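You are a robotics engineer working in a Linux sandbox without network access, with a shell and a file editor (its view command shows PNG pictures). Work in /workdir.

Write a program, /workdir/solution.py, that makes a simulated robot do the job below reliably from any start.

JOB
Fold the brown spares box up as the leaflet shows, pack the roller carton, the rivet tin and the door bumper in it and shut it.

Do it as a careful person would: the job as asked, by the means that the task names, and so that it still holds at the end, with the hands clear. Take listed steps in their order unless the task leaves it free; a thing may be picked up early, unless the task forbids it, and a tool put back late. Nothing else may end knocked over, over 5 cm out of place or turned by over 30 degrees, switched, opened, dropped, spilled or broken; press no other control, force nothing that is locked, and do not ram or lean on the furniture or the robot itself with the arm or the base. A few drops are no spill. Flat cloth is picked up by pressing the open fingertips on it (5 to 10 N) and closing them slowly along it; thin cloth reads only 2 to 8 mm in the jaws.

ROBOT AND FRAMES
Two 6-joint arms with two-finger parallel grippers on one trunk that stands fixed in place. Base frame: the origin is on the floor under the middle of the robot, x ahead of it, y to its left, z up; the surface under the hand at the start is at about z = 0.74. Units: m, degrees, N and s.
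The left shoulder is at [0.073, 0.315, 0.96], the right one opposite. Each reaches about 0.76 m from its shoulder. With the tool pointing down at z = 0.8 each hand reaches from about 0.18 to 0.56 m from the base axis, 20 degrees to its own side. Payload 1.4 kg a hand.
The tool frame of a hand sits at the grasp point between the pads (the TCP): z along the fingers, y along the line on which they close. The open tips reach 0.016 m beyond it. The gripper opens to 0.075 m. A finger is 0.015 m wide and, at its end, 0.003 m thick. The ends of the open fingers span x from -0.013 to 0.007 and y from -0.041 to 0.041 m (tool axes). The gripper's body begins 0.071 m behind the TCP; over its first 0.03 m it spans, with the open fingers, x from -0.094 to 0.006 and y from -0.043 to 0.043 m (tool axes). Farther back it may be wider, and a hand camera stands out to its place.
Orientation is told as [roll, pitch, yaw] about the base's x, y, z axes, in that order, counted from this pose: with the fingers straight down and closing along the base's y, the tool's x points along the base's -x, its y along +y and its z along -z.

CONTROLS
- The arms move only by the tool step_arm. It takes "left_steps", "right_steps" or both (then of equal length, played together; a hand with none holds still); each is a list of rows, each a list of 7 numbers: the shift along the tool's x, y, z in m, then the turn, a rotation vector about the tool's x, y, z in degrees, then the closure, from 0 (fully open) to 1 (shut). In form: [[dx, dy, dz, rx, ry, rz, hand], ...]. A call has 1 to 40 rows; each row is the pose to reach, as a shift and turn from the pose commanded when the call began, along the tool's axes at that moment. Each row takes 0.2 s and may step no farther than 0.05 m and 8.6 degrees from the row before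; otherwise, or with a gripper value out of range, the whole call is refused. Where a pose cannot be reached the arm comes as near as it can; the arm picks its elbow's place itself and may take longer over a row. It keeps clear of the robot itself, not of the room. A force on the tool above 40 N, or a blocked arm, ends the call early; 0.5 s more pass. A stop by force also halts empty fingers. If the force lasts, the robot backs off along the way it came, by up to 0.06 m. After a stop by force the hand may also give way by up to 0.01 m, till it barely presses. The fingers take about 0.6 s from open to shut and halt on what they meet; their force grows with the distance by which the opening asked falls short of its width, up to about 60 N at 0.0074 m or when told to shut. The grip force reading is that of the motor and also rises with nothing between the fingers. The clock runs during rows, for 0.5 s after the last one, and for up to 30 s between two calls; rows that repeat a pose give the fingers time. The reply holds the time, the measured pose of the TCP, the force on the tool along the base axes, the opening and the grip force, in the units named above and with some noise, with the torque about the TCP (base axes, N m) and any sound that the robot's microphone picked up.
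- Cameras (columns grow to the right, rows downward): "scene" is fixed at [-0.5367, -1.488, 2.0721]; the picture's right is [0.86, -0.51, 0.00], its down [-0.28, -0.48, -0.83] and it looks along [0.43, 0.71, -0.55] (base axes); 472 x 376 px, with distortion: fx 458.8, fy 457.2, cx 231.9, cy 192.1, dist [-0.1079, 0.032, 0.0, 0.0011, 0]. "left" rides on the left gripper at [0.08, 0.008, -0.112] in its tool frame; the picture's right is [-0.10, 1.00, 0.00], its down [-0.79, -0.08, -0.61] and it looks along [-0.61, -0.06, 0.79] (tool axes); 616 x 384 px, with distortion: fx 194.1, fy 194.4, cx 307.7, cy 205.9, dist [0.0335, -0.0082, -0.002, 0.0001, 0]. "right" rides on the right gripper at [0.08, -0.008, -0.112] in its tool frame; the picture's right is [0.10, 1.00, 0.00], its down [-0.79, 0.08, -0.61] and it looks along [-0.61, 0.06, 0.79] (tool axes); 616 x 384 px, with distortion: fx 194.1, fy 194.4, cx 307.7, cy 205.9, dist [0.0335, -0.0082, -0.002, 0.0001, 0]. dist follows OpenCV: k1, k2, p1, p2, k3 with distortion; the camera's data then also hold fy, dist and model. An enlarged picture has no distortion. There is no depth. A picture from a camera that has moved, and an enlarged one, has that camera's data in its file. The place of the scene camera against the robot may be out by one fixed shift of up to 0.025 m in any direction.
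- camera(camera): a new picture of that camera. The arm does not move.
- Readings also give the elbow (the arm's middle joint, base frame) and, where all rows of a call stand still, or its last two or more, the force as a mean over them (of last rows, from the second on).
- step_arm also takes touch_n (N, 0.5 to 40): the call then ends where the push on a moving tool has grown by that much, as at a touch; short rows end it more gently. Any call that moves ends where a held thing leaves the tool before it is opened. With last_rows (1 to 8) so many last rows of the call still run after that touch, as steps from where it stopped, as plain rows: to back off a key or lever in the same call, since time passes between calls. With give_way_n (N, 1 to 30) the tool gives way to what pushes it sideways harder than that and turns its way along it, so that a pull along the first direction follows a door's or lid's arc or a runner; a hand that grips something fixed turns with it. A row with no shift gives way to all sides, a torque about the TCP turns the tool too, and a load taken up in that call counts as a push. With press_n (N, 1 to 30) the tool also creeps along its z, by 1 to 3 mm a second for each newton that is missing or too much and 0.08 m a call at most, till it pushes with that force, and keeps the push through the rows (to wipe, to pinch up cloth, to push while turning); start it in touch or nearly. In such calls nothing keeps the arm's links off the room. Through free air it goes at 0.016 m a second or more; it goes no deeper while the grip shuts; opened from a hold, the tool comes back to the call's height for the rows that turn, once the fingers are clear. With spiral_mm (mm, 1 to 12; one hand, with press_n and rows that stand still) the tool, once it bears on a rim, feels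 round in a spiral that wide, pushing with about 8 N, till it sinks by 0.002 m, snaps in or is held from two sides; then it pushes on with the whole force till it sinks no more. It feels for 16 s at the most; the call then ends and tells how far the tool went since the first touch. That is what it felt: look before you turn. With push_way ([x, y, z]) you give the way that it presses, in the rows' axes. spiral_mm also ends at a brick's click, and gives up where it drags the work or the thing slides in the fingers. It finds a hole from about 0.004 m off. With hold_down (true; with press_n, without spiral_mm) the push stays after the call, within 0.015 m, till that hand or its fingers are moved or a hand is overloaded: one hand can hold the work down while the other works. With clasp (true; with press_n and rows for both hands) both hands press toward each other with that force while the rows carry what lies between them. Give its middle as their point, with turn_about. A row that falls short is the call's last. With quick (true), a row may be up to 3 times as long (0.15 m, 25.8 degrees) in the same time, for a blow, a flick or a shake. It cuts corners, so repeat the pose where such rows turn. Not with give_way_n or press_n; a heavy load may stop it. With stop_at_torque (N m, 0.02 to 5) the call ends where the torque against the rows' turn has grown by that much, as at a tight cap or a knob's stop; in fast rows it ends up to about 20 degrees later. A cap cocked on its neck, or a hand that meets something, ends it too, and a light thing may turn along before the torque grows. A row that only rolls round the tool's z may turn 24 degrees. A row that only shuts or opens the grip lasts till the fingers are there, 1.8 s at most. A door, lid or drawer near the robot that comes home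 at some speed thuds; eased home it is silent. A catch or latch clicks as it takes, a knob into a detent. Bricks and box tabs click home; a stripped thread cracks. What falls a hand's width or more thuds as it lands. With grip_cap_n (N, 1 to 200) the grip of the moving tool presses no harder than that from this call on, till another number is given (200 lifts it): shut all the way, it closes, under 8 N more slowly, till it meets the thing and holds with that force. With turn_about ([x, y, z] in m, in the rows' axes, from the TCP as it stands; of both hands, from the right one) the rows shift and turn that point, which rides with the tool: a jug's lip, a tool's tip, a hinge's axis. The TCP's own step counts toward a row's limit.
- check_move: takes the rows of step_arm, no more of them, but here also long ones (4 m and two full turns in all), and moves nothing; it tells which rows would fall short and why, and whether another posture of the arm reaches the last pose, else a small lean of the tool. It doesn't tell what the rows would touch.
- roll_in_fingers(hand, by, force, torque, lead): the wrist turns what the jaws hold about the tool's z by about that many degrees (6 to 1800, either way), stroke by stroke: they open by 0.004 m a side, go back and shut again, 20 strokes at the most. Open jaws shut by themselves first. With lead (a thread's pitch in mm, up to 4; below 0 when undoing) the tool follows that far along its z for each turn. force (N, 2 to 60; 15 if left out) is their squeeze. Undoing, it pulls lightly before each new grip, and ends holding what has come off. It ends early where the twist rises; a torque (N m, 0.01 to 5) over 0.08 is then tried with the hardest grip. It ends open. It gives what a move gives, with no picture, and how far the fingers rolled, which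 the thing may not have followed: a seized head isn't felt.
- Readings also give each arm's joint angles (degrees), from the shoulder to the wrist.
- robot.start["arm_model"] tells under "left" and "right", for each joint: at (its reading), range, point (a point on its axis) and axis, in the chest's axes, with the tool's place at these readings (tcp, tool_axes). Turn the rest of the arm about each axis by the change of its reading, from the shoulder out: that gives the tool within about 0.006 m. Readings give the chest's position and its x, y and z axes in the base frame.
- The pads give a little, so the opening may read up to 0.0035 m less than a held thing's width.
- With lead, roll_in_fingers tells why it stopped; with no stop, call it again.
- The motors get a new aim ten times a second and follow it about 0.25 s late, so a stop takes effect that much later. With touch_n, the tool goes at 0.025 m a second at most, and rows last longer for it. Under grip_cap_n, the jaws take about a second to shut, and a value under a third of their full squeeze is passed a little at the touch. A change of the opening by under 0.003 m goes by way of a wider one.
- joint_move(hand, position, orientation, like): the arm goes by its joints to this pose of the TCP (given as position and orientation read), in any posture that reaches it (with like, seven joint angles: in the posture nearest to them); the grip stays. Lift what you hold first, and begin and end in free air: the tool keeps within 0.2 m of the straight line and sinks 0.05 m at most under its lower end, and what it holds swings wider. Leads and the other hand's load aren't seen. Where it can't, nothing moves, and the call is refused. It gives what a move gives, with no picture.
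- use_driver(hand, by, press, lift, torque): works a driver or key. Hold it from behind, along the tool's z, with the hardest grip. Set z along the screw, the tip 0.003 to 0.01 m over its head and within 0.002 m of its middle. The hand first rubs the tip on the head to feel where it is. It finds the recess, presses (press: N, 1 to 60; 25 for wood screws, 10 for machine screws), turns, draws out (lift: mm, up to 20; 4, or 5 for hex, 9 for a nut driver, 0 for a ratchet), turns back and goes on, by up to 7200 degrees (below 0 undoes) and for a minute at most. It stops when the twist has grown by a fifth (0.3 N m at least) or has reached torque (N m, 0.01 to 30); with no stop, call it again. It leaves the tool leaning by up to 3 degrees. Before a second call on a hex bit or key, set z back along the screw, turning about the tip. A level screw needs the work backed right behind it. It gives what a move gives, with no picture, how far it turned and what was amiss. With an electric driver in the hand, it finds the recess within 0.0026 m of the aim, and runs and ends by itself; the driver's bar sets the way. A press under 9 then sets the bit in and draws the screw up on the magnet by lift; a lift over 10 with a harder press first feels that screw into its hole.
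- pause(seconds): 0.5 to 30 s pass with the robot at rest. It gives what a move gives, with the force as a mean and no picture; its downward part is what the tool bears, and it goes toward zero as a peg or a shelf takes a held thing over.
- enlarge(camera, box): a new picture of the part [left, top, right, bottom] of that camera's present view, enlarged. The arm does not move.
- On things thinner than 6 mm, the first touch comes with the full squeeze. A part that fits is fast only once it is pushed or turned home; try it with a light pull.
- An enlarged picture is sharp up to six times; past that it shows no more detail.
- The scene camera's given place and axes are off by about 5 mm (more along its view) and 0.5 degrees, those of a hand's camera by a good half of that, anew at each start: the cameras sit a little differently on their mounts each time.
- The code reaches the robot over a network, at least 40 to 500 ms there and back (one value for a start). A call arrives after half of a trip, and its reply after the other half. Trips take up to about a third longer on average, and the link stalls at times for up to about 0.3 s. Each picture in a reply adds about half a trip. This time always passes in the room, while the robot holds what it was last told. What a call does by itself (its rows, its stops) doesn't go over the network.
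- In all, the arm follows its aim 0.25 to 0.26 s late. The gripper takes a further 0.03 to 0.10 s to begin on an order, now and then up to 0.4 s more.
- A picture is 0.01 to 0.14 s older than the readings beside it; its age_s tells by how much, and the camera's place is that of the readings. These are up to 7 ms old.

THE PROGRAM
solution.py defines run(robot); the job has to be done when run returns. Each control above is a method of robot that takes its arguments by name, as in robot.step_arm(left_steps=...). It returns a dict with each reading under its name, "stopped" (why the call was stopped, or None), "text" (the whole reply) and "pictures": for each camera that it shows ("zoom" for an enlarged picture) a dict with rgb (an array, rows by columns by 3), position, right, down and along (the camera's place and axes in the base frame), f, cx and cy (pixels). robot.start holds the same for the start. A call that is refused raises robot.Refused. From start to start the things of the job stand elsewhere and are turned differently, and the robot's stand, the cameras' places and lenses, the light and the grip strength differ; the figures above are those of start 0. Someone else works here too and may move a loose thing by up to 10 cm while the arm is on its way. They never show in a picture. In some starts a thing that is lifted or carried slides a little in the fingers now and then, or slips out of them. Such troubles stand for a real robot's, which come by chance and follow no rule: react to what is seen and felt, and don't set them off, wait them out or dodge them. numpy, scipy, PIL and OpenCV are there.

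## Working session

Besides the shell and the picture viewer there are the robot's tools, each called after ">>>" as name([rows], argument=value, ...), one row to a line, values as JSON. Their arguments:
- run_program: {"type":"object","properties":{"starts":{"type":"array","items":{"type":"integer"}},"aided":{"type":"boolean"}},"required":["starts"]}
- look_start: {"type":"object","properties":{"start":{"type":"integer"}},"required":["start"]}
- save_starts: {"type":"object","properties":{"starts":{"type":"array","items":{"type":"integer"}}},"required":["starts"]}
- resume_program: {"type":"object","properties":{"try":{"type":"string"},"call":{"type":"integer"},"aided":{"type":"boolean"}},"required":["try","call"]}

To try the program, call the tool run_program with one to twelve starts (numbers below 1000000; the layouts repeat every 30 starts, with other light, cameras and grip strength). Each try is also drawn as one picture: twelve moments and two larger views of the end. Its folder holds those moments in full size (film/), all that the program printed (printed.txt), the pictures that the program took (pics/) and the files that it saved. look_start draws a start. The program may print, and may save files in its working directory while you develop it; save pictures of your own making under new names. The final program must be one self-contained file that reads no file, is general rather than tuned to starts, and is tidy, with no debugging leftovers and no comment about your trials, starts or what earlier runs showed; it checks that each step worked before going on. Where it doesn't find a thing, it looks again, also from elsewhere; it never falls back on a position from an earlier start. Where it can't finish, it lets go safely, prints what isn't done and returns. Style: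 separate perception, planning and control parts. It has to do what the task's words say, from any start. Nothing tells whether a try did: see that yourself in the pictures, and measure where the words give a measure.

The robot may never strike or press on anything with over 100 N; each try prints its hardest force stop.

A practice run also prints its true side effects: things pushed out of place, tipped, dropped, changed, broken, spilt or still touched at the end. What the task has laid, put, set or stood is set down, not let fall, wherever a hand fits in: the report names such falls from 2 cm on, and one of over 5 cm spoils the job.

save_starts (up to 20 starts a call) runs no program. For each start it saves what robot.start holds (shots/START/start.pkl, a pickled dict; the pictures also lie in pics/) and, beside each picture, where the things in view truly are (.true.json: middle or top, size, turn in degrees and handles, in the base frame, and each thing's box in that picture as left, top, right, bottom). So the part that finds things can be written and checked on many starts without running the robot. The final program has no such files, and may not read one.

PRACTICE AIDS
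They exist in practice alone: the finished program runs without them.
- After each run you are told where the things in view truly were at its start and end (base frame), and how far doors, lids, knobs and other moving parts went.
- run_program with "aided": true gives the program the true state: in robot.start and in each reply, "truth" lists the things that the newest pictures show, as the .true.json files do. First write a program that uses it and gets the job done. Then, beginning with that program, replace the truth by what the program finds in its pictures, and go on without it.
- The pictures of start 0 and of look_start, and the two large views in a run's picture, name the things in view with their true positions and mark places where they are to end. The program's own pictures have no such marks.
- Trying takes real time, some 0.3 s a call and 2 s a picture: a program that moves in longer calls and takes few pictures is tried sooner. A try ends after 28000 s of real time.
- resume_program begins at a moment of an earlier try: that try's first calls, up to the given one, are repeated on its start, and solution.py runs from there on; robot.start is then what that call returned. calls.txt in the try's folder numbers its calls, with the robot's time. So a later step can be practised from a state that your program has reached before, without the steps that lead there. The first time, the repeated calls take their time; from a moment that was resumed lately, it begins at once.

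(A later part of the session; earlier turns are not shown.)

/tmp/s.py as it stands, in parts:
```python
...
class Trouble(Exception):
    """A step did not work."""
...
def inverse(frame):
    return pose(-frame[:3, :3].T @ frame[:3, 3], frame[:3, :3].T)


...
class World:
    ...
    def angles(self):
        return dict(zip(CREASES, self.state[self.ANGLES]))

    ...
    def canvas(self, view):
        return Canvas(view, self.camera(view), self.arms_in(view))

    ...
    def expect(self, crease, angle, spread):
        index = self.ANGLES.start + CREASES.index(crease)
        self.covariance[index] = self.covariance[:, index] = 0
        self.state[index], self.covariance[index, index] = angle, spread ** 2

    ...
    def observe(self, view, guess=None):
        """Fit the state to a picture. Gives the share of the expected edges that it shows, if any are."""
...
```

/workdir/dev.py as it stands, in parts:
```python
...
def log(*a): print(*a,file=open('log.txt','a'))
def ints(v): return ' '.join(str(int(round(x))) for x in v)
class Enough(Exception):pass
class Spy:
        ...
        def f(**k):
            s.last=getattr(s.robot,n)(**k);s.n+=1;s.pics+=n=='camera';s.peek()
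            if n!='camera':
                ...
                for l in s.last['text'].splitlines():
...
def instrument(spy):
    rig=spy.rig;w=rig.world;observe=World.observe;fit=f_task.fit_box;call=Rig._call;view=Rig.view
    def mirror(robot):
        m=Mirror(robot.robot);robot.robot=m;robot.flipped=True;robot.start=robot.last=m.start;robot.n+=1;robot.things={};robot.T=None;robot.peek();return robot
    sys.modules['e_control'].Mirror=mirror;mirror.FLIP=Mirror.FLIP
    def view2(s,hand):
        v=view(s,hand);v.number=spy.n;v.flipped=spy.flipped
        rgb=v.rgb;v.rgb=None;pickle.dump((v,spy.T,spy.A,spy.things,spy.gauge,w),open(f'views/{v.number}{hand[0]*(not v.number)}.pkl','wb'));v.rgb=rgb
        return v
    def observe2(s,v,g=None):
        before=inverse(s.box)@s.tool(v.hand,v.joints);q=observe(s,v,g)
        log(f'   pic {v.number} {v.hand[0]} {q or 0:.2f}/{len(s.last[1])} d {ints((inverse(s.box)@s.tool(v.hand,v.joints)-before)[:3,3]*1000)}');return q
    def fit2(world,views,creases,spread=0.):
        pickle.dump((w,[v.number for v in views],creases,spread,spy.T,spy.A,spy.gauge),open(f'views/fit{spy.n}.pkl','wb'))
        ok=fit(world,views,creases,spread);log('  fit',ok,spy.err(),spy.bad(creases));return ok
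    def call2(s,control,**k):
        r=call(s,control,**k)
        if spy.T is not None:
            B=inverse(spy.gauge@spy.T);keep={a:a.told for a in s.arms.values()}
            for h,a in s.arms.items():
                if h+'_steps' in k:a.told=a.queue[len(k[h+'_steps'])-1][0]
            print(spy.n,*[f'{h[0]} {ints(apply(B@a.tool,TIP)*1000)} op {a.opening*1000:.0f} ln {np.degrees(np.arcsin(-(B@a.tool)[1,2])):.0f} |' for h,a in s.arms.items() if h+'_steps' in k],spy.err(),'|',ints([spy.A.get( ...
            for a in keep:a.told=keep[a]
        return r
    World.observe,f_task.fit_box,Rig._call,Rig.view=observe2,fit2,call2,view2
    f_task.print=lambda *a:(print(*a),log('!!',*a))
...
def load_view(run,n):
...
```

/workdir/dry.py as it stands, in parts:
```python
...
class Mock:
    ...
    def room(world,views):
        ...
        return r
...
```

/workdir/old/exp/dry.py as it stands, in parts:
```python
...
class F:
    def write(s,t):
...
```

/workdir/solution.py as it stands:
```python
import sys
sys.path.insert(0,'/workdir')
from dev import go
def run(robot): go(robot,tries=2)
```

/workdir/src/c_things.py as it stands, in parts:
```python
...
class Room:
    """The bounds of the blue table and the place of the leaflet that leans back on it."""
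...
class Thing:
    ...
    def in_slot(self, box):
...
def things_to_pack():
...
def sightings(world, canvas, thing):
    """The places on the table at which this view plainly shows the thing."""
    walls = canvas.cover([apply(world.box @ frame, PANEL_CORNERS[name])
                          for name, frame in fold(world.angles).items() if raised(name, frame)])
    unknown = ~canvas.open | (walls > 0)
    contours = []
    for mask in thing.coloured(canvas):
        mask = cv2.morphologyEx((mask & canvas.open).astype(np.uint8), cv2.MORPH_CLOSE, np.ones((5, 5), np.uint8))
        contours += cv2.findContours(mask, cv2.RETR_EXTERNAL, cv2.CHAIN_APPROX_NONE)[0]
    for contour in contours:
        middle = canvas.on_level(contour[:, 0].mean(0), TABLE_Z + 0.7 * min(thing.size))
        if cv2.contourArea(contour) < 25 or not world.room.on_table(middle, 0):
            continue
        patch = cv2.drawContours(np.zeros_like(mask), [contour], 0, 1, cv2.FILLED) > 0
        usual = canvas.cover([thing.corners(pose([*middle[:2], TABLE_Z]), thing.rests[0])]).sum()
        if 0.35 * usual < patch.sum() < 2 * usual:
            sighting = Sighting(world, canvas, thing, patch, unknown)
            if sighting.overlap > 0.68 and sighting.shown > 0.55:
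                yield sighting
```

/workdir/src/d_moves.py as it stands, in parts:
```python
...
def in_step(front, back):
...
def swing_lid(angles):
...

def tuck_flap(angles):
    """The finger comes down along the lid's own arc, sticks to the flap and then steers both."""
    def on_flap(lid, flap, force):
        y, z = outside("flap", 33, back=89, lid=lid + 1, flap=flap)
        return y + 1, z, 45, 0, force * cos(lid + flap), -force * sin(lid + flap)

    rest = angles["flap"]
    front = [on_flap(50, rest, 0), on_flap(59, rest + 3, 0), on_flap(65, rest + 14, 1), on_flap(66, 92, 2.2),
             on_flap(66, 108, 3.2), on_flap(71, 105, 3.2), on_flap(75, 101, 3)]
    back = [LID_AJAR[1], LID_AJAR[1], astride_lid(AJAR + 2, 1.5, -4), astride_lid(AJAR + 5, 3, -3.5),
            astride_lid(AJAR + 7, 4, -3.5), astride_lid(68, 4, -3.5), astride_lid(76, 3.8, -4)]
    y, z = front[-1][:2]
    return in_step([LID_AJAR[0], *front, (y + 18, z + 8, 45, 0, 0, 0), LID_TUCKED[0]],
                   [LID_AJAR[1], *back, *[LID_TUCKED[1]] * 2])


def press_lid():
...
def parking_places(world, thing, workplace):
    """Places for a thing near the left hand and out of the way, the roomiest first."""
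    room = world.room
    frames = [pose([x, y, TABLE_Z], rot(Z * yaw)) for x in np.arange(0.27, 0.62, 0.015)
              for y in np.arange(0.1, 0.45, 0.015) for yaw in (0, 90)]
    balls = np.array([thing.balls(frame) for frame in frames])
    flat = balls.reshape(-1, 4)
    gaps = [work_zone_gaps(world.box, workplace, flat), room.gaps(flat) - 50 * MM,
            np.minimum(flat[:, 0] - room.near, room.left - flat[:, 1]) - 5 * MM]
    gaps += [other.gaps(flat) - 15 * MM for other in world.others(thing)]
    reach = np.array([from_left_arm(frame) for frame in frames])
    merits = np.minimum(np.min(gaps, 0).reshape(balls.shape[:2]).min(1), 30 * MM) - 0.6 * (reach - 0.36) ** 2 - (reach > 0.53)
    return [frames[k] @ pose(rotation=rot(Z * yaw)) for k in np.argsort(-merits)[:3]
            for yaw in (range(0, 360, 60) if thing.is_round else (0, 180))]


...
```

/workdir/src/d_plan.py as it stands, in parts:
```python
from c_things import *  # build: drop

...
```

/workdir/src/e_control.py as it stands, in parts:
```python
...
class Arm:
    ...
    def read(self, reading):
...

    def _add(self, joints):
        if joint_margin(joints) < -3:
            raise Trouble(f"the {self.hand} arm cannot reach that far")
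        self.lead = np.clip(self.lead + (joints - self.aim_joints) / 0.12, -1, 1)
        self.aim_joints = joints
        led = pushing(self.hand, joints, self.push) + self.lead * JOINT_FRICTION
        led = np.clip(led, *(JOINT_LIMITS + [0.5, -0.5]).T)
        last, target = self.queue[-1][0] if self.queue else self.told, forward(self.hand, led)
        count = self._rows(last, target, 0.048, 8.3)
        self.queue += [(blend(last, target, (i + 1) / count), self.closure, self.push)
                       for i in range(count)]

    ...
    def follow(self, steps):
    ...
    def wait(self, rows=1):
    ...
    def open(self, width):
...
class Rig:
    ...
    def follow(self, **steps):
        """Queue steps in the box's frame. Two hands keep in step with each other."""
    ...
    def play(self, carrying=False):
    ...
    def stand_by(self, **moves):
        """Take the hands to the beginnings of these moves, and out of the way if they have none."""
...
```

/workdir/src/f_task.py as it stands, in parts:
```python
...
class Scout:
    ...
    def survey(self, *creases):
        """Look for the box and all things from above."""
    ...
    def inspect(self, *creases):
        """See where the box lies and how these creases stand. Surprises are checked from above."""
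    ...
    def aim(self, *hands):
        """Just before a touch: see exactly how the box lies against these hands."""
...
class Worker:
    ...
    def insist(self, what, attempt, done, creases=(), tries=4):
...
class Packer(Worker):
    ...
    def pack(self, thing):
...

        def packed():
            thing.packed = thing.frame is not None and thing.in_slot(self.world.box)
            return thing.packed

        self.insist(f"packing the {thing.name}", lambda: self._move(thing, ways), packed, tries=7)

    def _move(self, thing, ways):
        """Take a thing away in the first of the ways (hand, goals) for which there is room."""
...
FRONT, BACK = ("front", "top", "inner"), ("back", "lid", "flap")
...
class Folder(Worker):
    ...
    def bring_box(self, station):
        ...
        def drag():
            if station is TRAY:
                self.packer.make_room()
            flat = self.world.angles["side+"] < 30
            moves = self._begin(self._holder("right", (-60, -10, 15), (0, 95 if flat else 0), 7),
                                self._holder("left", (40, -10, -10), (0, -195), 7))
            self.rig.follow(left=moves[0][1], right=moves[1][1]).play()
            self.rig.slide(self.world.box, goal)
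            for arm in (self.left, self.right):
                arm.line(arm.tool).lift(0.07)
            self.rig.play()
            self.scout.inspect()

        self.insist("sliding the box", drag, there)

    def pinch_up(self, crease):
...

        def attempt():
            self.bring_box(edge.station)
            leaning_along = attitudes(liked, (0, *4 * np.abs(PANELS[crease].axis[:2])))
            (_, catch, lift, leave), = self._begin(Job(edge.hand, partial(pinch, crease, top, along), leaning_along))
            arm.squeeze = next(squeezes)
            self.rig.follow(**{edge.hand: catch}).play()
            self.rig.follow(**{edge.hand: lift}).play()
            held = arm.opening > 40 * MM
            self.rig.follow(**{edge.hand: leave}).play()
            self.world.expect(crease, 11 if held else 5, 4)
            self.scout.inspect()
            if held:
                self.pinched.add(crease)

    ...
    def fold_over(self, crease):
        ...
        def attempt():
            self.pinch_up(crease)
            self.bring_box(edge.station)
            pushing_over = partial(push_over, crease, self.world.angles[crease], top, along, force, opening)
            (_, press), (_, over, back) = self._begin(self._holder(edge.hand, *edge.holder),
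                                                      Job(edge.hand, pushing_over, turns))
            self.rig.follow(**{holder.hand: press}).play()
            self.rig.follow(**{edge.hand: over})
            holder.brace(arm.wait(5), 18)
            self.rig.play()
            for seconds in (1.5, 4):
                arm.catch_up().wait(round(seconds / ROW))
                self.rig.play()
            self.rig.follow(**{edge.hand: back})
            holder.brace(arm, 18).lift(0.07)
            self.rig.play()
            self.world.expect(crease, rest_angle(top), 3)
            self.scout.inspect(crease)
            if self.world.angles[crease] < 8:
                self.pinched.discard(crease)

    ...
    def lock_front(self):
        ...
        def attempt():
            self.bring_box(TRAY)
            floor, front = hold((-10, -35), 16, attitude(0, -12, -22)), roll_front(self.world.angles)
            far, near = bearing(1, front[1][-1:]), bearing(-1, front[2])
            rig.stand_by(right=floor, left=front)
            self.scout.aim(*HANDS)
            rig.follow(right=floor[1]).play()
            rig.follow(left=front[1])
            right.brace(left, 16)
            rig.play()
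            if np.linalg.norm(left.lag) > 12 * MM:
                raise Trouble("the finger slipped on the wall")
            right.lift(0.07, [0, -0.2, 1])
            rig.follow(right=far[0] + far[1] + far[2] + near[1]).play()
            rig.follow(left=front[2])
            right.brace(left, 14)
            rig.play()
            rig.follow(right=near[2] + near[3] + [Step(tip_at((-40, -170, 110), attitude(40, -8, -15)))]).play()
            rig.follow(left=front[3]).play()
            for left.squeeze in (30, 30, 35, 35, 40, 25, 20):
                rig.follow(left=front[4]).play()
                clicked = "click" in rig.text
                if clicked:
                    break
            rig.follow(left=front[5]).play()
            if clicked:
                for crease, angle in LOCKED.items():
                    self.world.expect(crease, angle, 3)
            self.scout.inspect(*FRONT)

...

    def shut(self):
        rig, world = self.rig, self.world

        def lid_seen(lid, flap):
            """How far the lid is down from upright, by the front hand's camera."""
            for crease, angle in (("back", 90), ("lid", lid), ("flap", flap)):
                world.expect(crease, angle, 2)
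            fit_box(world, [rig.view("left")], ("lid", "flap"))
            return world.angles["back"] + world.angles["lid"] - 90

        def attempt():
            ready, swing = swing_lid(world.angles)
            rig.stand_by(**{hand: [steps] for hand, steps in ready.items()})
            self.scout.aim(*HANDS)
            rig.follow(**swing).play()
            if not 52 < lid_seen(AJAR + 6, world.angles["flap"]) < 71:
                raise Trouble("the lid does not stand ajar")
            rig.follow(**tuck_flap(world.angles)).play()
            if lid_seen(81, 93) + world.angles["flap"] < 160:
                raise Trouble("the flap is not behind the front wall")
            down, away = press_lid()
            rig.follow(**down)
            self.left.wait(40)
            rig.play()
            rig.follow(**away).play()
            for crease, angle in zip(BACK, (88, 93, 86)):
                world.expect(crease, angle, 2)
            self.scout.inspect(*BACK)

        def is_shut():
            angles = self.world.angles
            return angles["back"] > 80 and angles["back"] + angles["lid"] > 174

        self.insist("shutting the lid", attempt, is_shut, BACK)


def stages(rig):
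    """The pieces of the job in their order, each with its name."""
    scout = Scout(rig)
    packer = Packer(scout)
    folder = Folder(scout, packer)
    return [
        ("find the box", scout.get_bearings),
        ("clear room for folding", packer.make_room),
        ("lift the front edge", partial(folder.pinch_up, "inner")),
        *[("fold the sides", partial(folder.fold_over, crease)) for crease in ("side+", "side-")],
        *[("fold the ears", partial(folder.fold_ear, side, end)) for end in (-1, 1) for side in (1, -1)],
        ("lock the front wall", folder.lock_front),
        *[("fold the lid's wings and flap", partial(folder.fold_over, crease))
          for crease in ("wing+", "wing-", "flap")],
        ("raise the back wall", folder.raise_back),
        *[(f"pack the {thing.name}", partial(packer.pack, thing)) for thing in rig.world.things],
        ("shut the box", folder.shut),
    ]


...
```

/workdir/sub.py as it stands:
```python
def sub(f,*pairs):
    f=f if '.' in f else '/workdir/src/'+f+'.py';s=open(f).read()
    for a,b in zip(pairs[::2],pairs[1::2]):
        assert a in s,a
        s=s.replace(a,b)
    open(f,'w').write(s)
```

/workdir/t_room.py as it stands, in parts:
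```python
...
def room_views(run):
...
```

```bash
cd /workdir && python - <<'E'
from sub import sub
s=open('src/f_task.py').read()
a=s.index('    def shut(self):');b=s.index('def stages(rig)')
s=s[:a]+'''    def shut(self):
        rig, world = self.rig, self.world

        def lid_down():
            return world.angles["back"] + world.angles["lid"] - 90

        def begin(steps):
            rig.stand_by(**{hand: [steps[hand]] for hand in HANDS})
            self.scout.aim(*HANDS)

        def attempt():
            if lid_down() > 70:
                begin(over_lid())
            else:
                ready, swing = swing_lid(world.angles)
                tuck, leave = tuck_flap(world.angles["flap"])
                begin(ready)
                rig.follow(**swing).play()
                self.right.confirm(14 * MM, "the lid did not come down")
                rig.follow(**tuck).play()
                self.left.confirm(10 * MM, "the flap did not go behind the front wall")
                rig.follow(**leave)
            down, away = press_lid()
            rig.follow(**down)
            self.left.wait(40)
            rig.play()
            rig.follow(**away).play()
            for crease, angle in zip(BACK, (88, 94, 86)):
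                world.expect(crease, angle, 2)
            self.scout.survey("back", "lid")

        self.insist("shutting the lid", attempt, lambda: world.angles["back"] > 78 and lid_down() > 85, BACK)


'''+s[b:]
open('src/f_task.py','w').write(s)
sub('f_task','''            if np.linalg.norm(left.lag) > 12 * MM:
                raise Trouble("the finger slipped on the wall")
''','''            left.confirm(12 * MM, "the finger slipped on the wall")
''','''            self.scout.inspect()
            if held:
''','''            self.scout.inspect(crease)
            if held or self.world.angles[crease] > 8:
''','''        def packed():
            thing.packed = thing.frame is not None and thing.in_slot(self.world.box)
            return thing.packed

        self.insist(f"packing the {thing.name}", lambda: self._move(thing, ways), packed, tries=7)''','''        def attempt():
            self._move(thing, ways)
            thing.packed = thing.in_slot(self.world.box)

        self.insist(f"packing the {thing.name}", attempt, lambda: thing.packed, tries=7)''')
sub('e_control','''    def _add(self, joints):''','''    def confirm(self, tolerance, complaint):
        """Make sure that the fingertips have got to where they are meant to be."""
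        self.world.lagged(self, complaint)  # build: drop
        if np.linalg.norm(self.lag) > tolerance:
            raise Trouble(complaint)

    def _add(self, joints):''')
sub('d_moves','def tuck_flap(angles):','def tuck_flap(rest):','''    rest = angles["flap"]
    front = [on_flap(50''','''    front = [on_flap(50''','''    return in_step([LID_AJAR[0], *front, (y + 18, z + 8, 45, 0, 0, 0), LID_TUCKED[0]],
                   [LID_AJAR[1], *back, *[LID_TUCKED[1]] * 2])
''','''    return (in_step([LID_AJAR[0], *front], [LID_AJAR[1], *back]),
            in_step([front[-1], (y + 18, z + 8, 45, 0, 0, 0), LID_TUCKED[0]], [back[-1], *[LID_TUCKED[1]] * 2]))


def over_lid():
    """Where the hands begin if the flap is in already."""
    return in_step([LID_TUCKED[0]], [(-55, 95, -32, 52, 0, 0)])
''','''np.minimum(flat[:, 0] - room.near, room.left - flat[:, 1]) - 5 * MM]''','''flat[:, 0] - room.near - 5 * MM, room.left - flat[:, 1] - 15 * MM]''')
sub('c_things','''        mask = cv2.morphologyEx((mask & canvas.open).astype(np.uint8), cv2.MORPH_CLOSE, np.ones((5, 5), np.uint8))
''','''        mask = (mask & canvas.open).astype(np.uint8)
        for tidying in (cv2.MORPH_CLOSE, cv2.MORPH_OPEN):
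            mask = cv2.morphologyEx(mask, tidying, np.ones((5, 5), np.uint8))
''')
s=open('dev.py').read()
s=s.replace("class Enough(","World.lagged=lambda w,a,c:log('  lag',c[:12],ints(a.lag*1000))\nclass Enough(")
open('dev.py','w').write(s)
E
cat > t_things.py <<'E'
"""sightings against truth in all saved views of runs"""
from dev import *
import collections
for run in sys.argv[1:]:
    w1=pickle.load(open(f'runs/{run}/s1.pkl','rb'))[0];C=collections.Counter();o=[]
    import t_room;room=Room(*t_room.room_views(run))
    ns=sorted(int(f[:-4]) for f in os.listdir(f'runs/{run}/views') if f[:-4].isdigit());calls=[int(l.split()[3]) for l in open(f'runs/{run}/log.txt') if l.startswith('##')]+[999]*18
    for n in ns:
        if not(33<n<=calls[2] or calls[14]<n<=calls[17]):continue
        v,T,A,things,g,w=load_view(run,n);w.room=room;w.observe(v);c=w.canvas(v)
        for th in things_to_pack():
            t=things.get(th.name)
            for s in sightings(w,c,th):
                e=np.linalg.norm((inverse(g)@s.frame)[:2,3]-t['centre'][:2])*1000;C['n']+=1
                if e>9 or s.size is not th.rests[0]:o.append(f'{n}{v.hand[0]} {th.name[-3:]} {e:.0f} {s.overlap:.2f}/{s.shown:.2f}{"*"*(s.size is not th.rests[0])}')
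    print(run,C['n'],'; '.join(o))
E
(python t_things.py 072_start{1,3,5,6,12} & python t_things.py 072_start{18,19,23,25,27}; wait); python dry.py 12
```

```text
072_start18 18 
072_start19 22 44l ton 35 0.85/0.85; 50r per 6 0.83/0.83*
072_start23 19 
072_start25 36 37r per 12 0.85/0.65; 37r per 11 0.90/0.71; 381l ton 10 0.81/0.81
072_start27 18 41r per 628 0.74/0.62; 44r per 125 0.79/0.62
072_start1 23 36l ton 15 0.82/0.82; 36l tin 16 0.82/0.82; 37r per 13 0.79/0.81; 37r per 15 0.87/0.87; 40l ton 9 0.83/0.59; 40l tin 15 0.92/0.92; 41r per 15 0.84/0.85; 41r per 14 0.91/0.91
072_start3 15 36l ton 3 0.87/0.90*
072_start5 32 388l per 9 0.84/0.88
072_start6 23 53r per 502 0.72/0.76
072_start12 45 36l ton 18 0.92/0.92; 36l tin 21 0.84/0.84; 37r tin 21 0.72/0.72; 40l ton 18 0.91/0.91; 40l tin 20 0.89/0.89; 44l ton 18 0.91/0.90; 45r ton 16 0.85/0.85; 45r tin 24 0.72/0.72; 45r per 14 0.77/0.78; 359l per 203 0.88/0.69; 365l per 492 0.73/0.81; 373l per 2 0.81/0.83*; 374r tin 13 0.69/0.61; 377l ton 4 0.87/0.87*
12 cpu 54 s 647 calls 261 pics 143 {'sliding the box': 6} {}
```

```bash
cd /workdir && ls src && wc -l src/* && cat solution.py | head -20
```

```text
__pycache__
a_geometry.py
b_arm.py
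c_things.py
c_vision.py
c_world.py
d_moves.py
d_plan.py
e_control.py
f_task.py
      0 src/__pycache__
    172 src/a_geometry.py
    137 src/b_arm.py
    158 src/c_things.py
    175 src/c_vision.py
    366 src/c_world.py
    394 src/d_moves.py
    175 src/d_plan.py
    350 src/e_control.py
    491 src/f_task.py
   2418 totalwc: src/__pycache__: Is a directory
```

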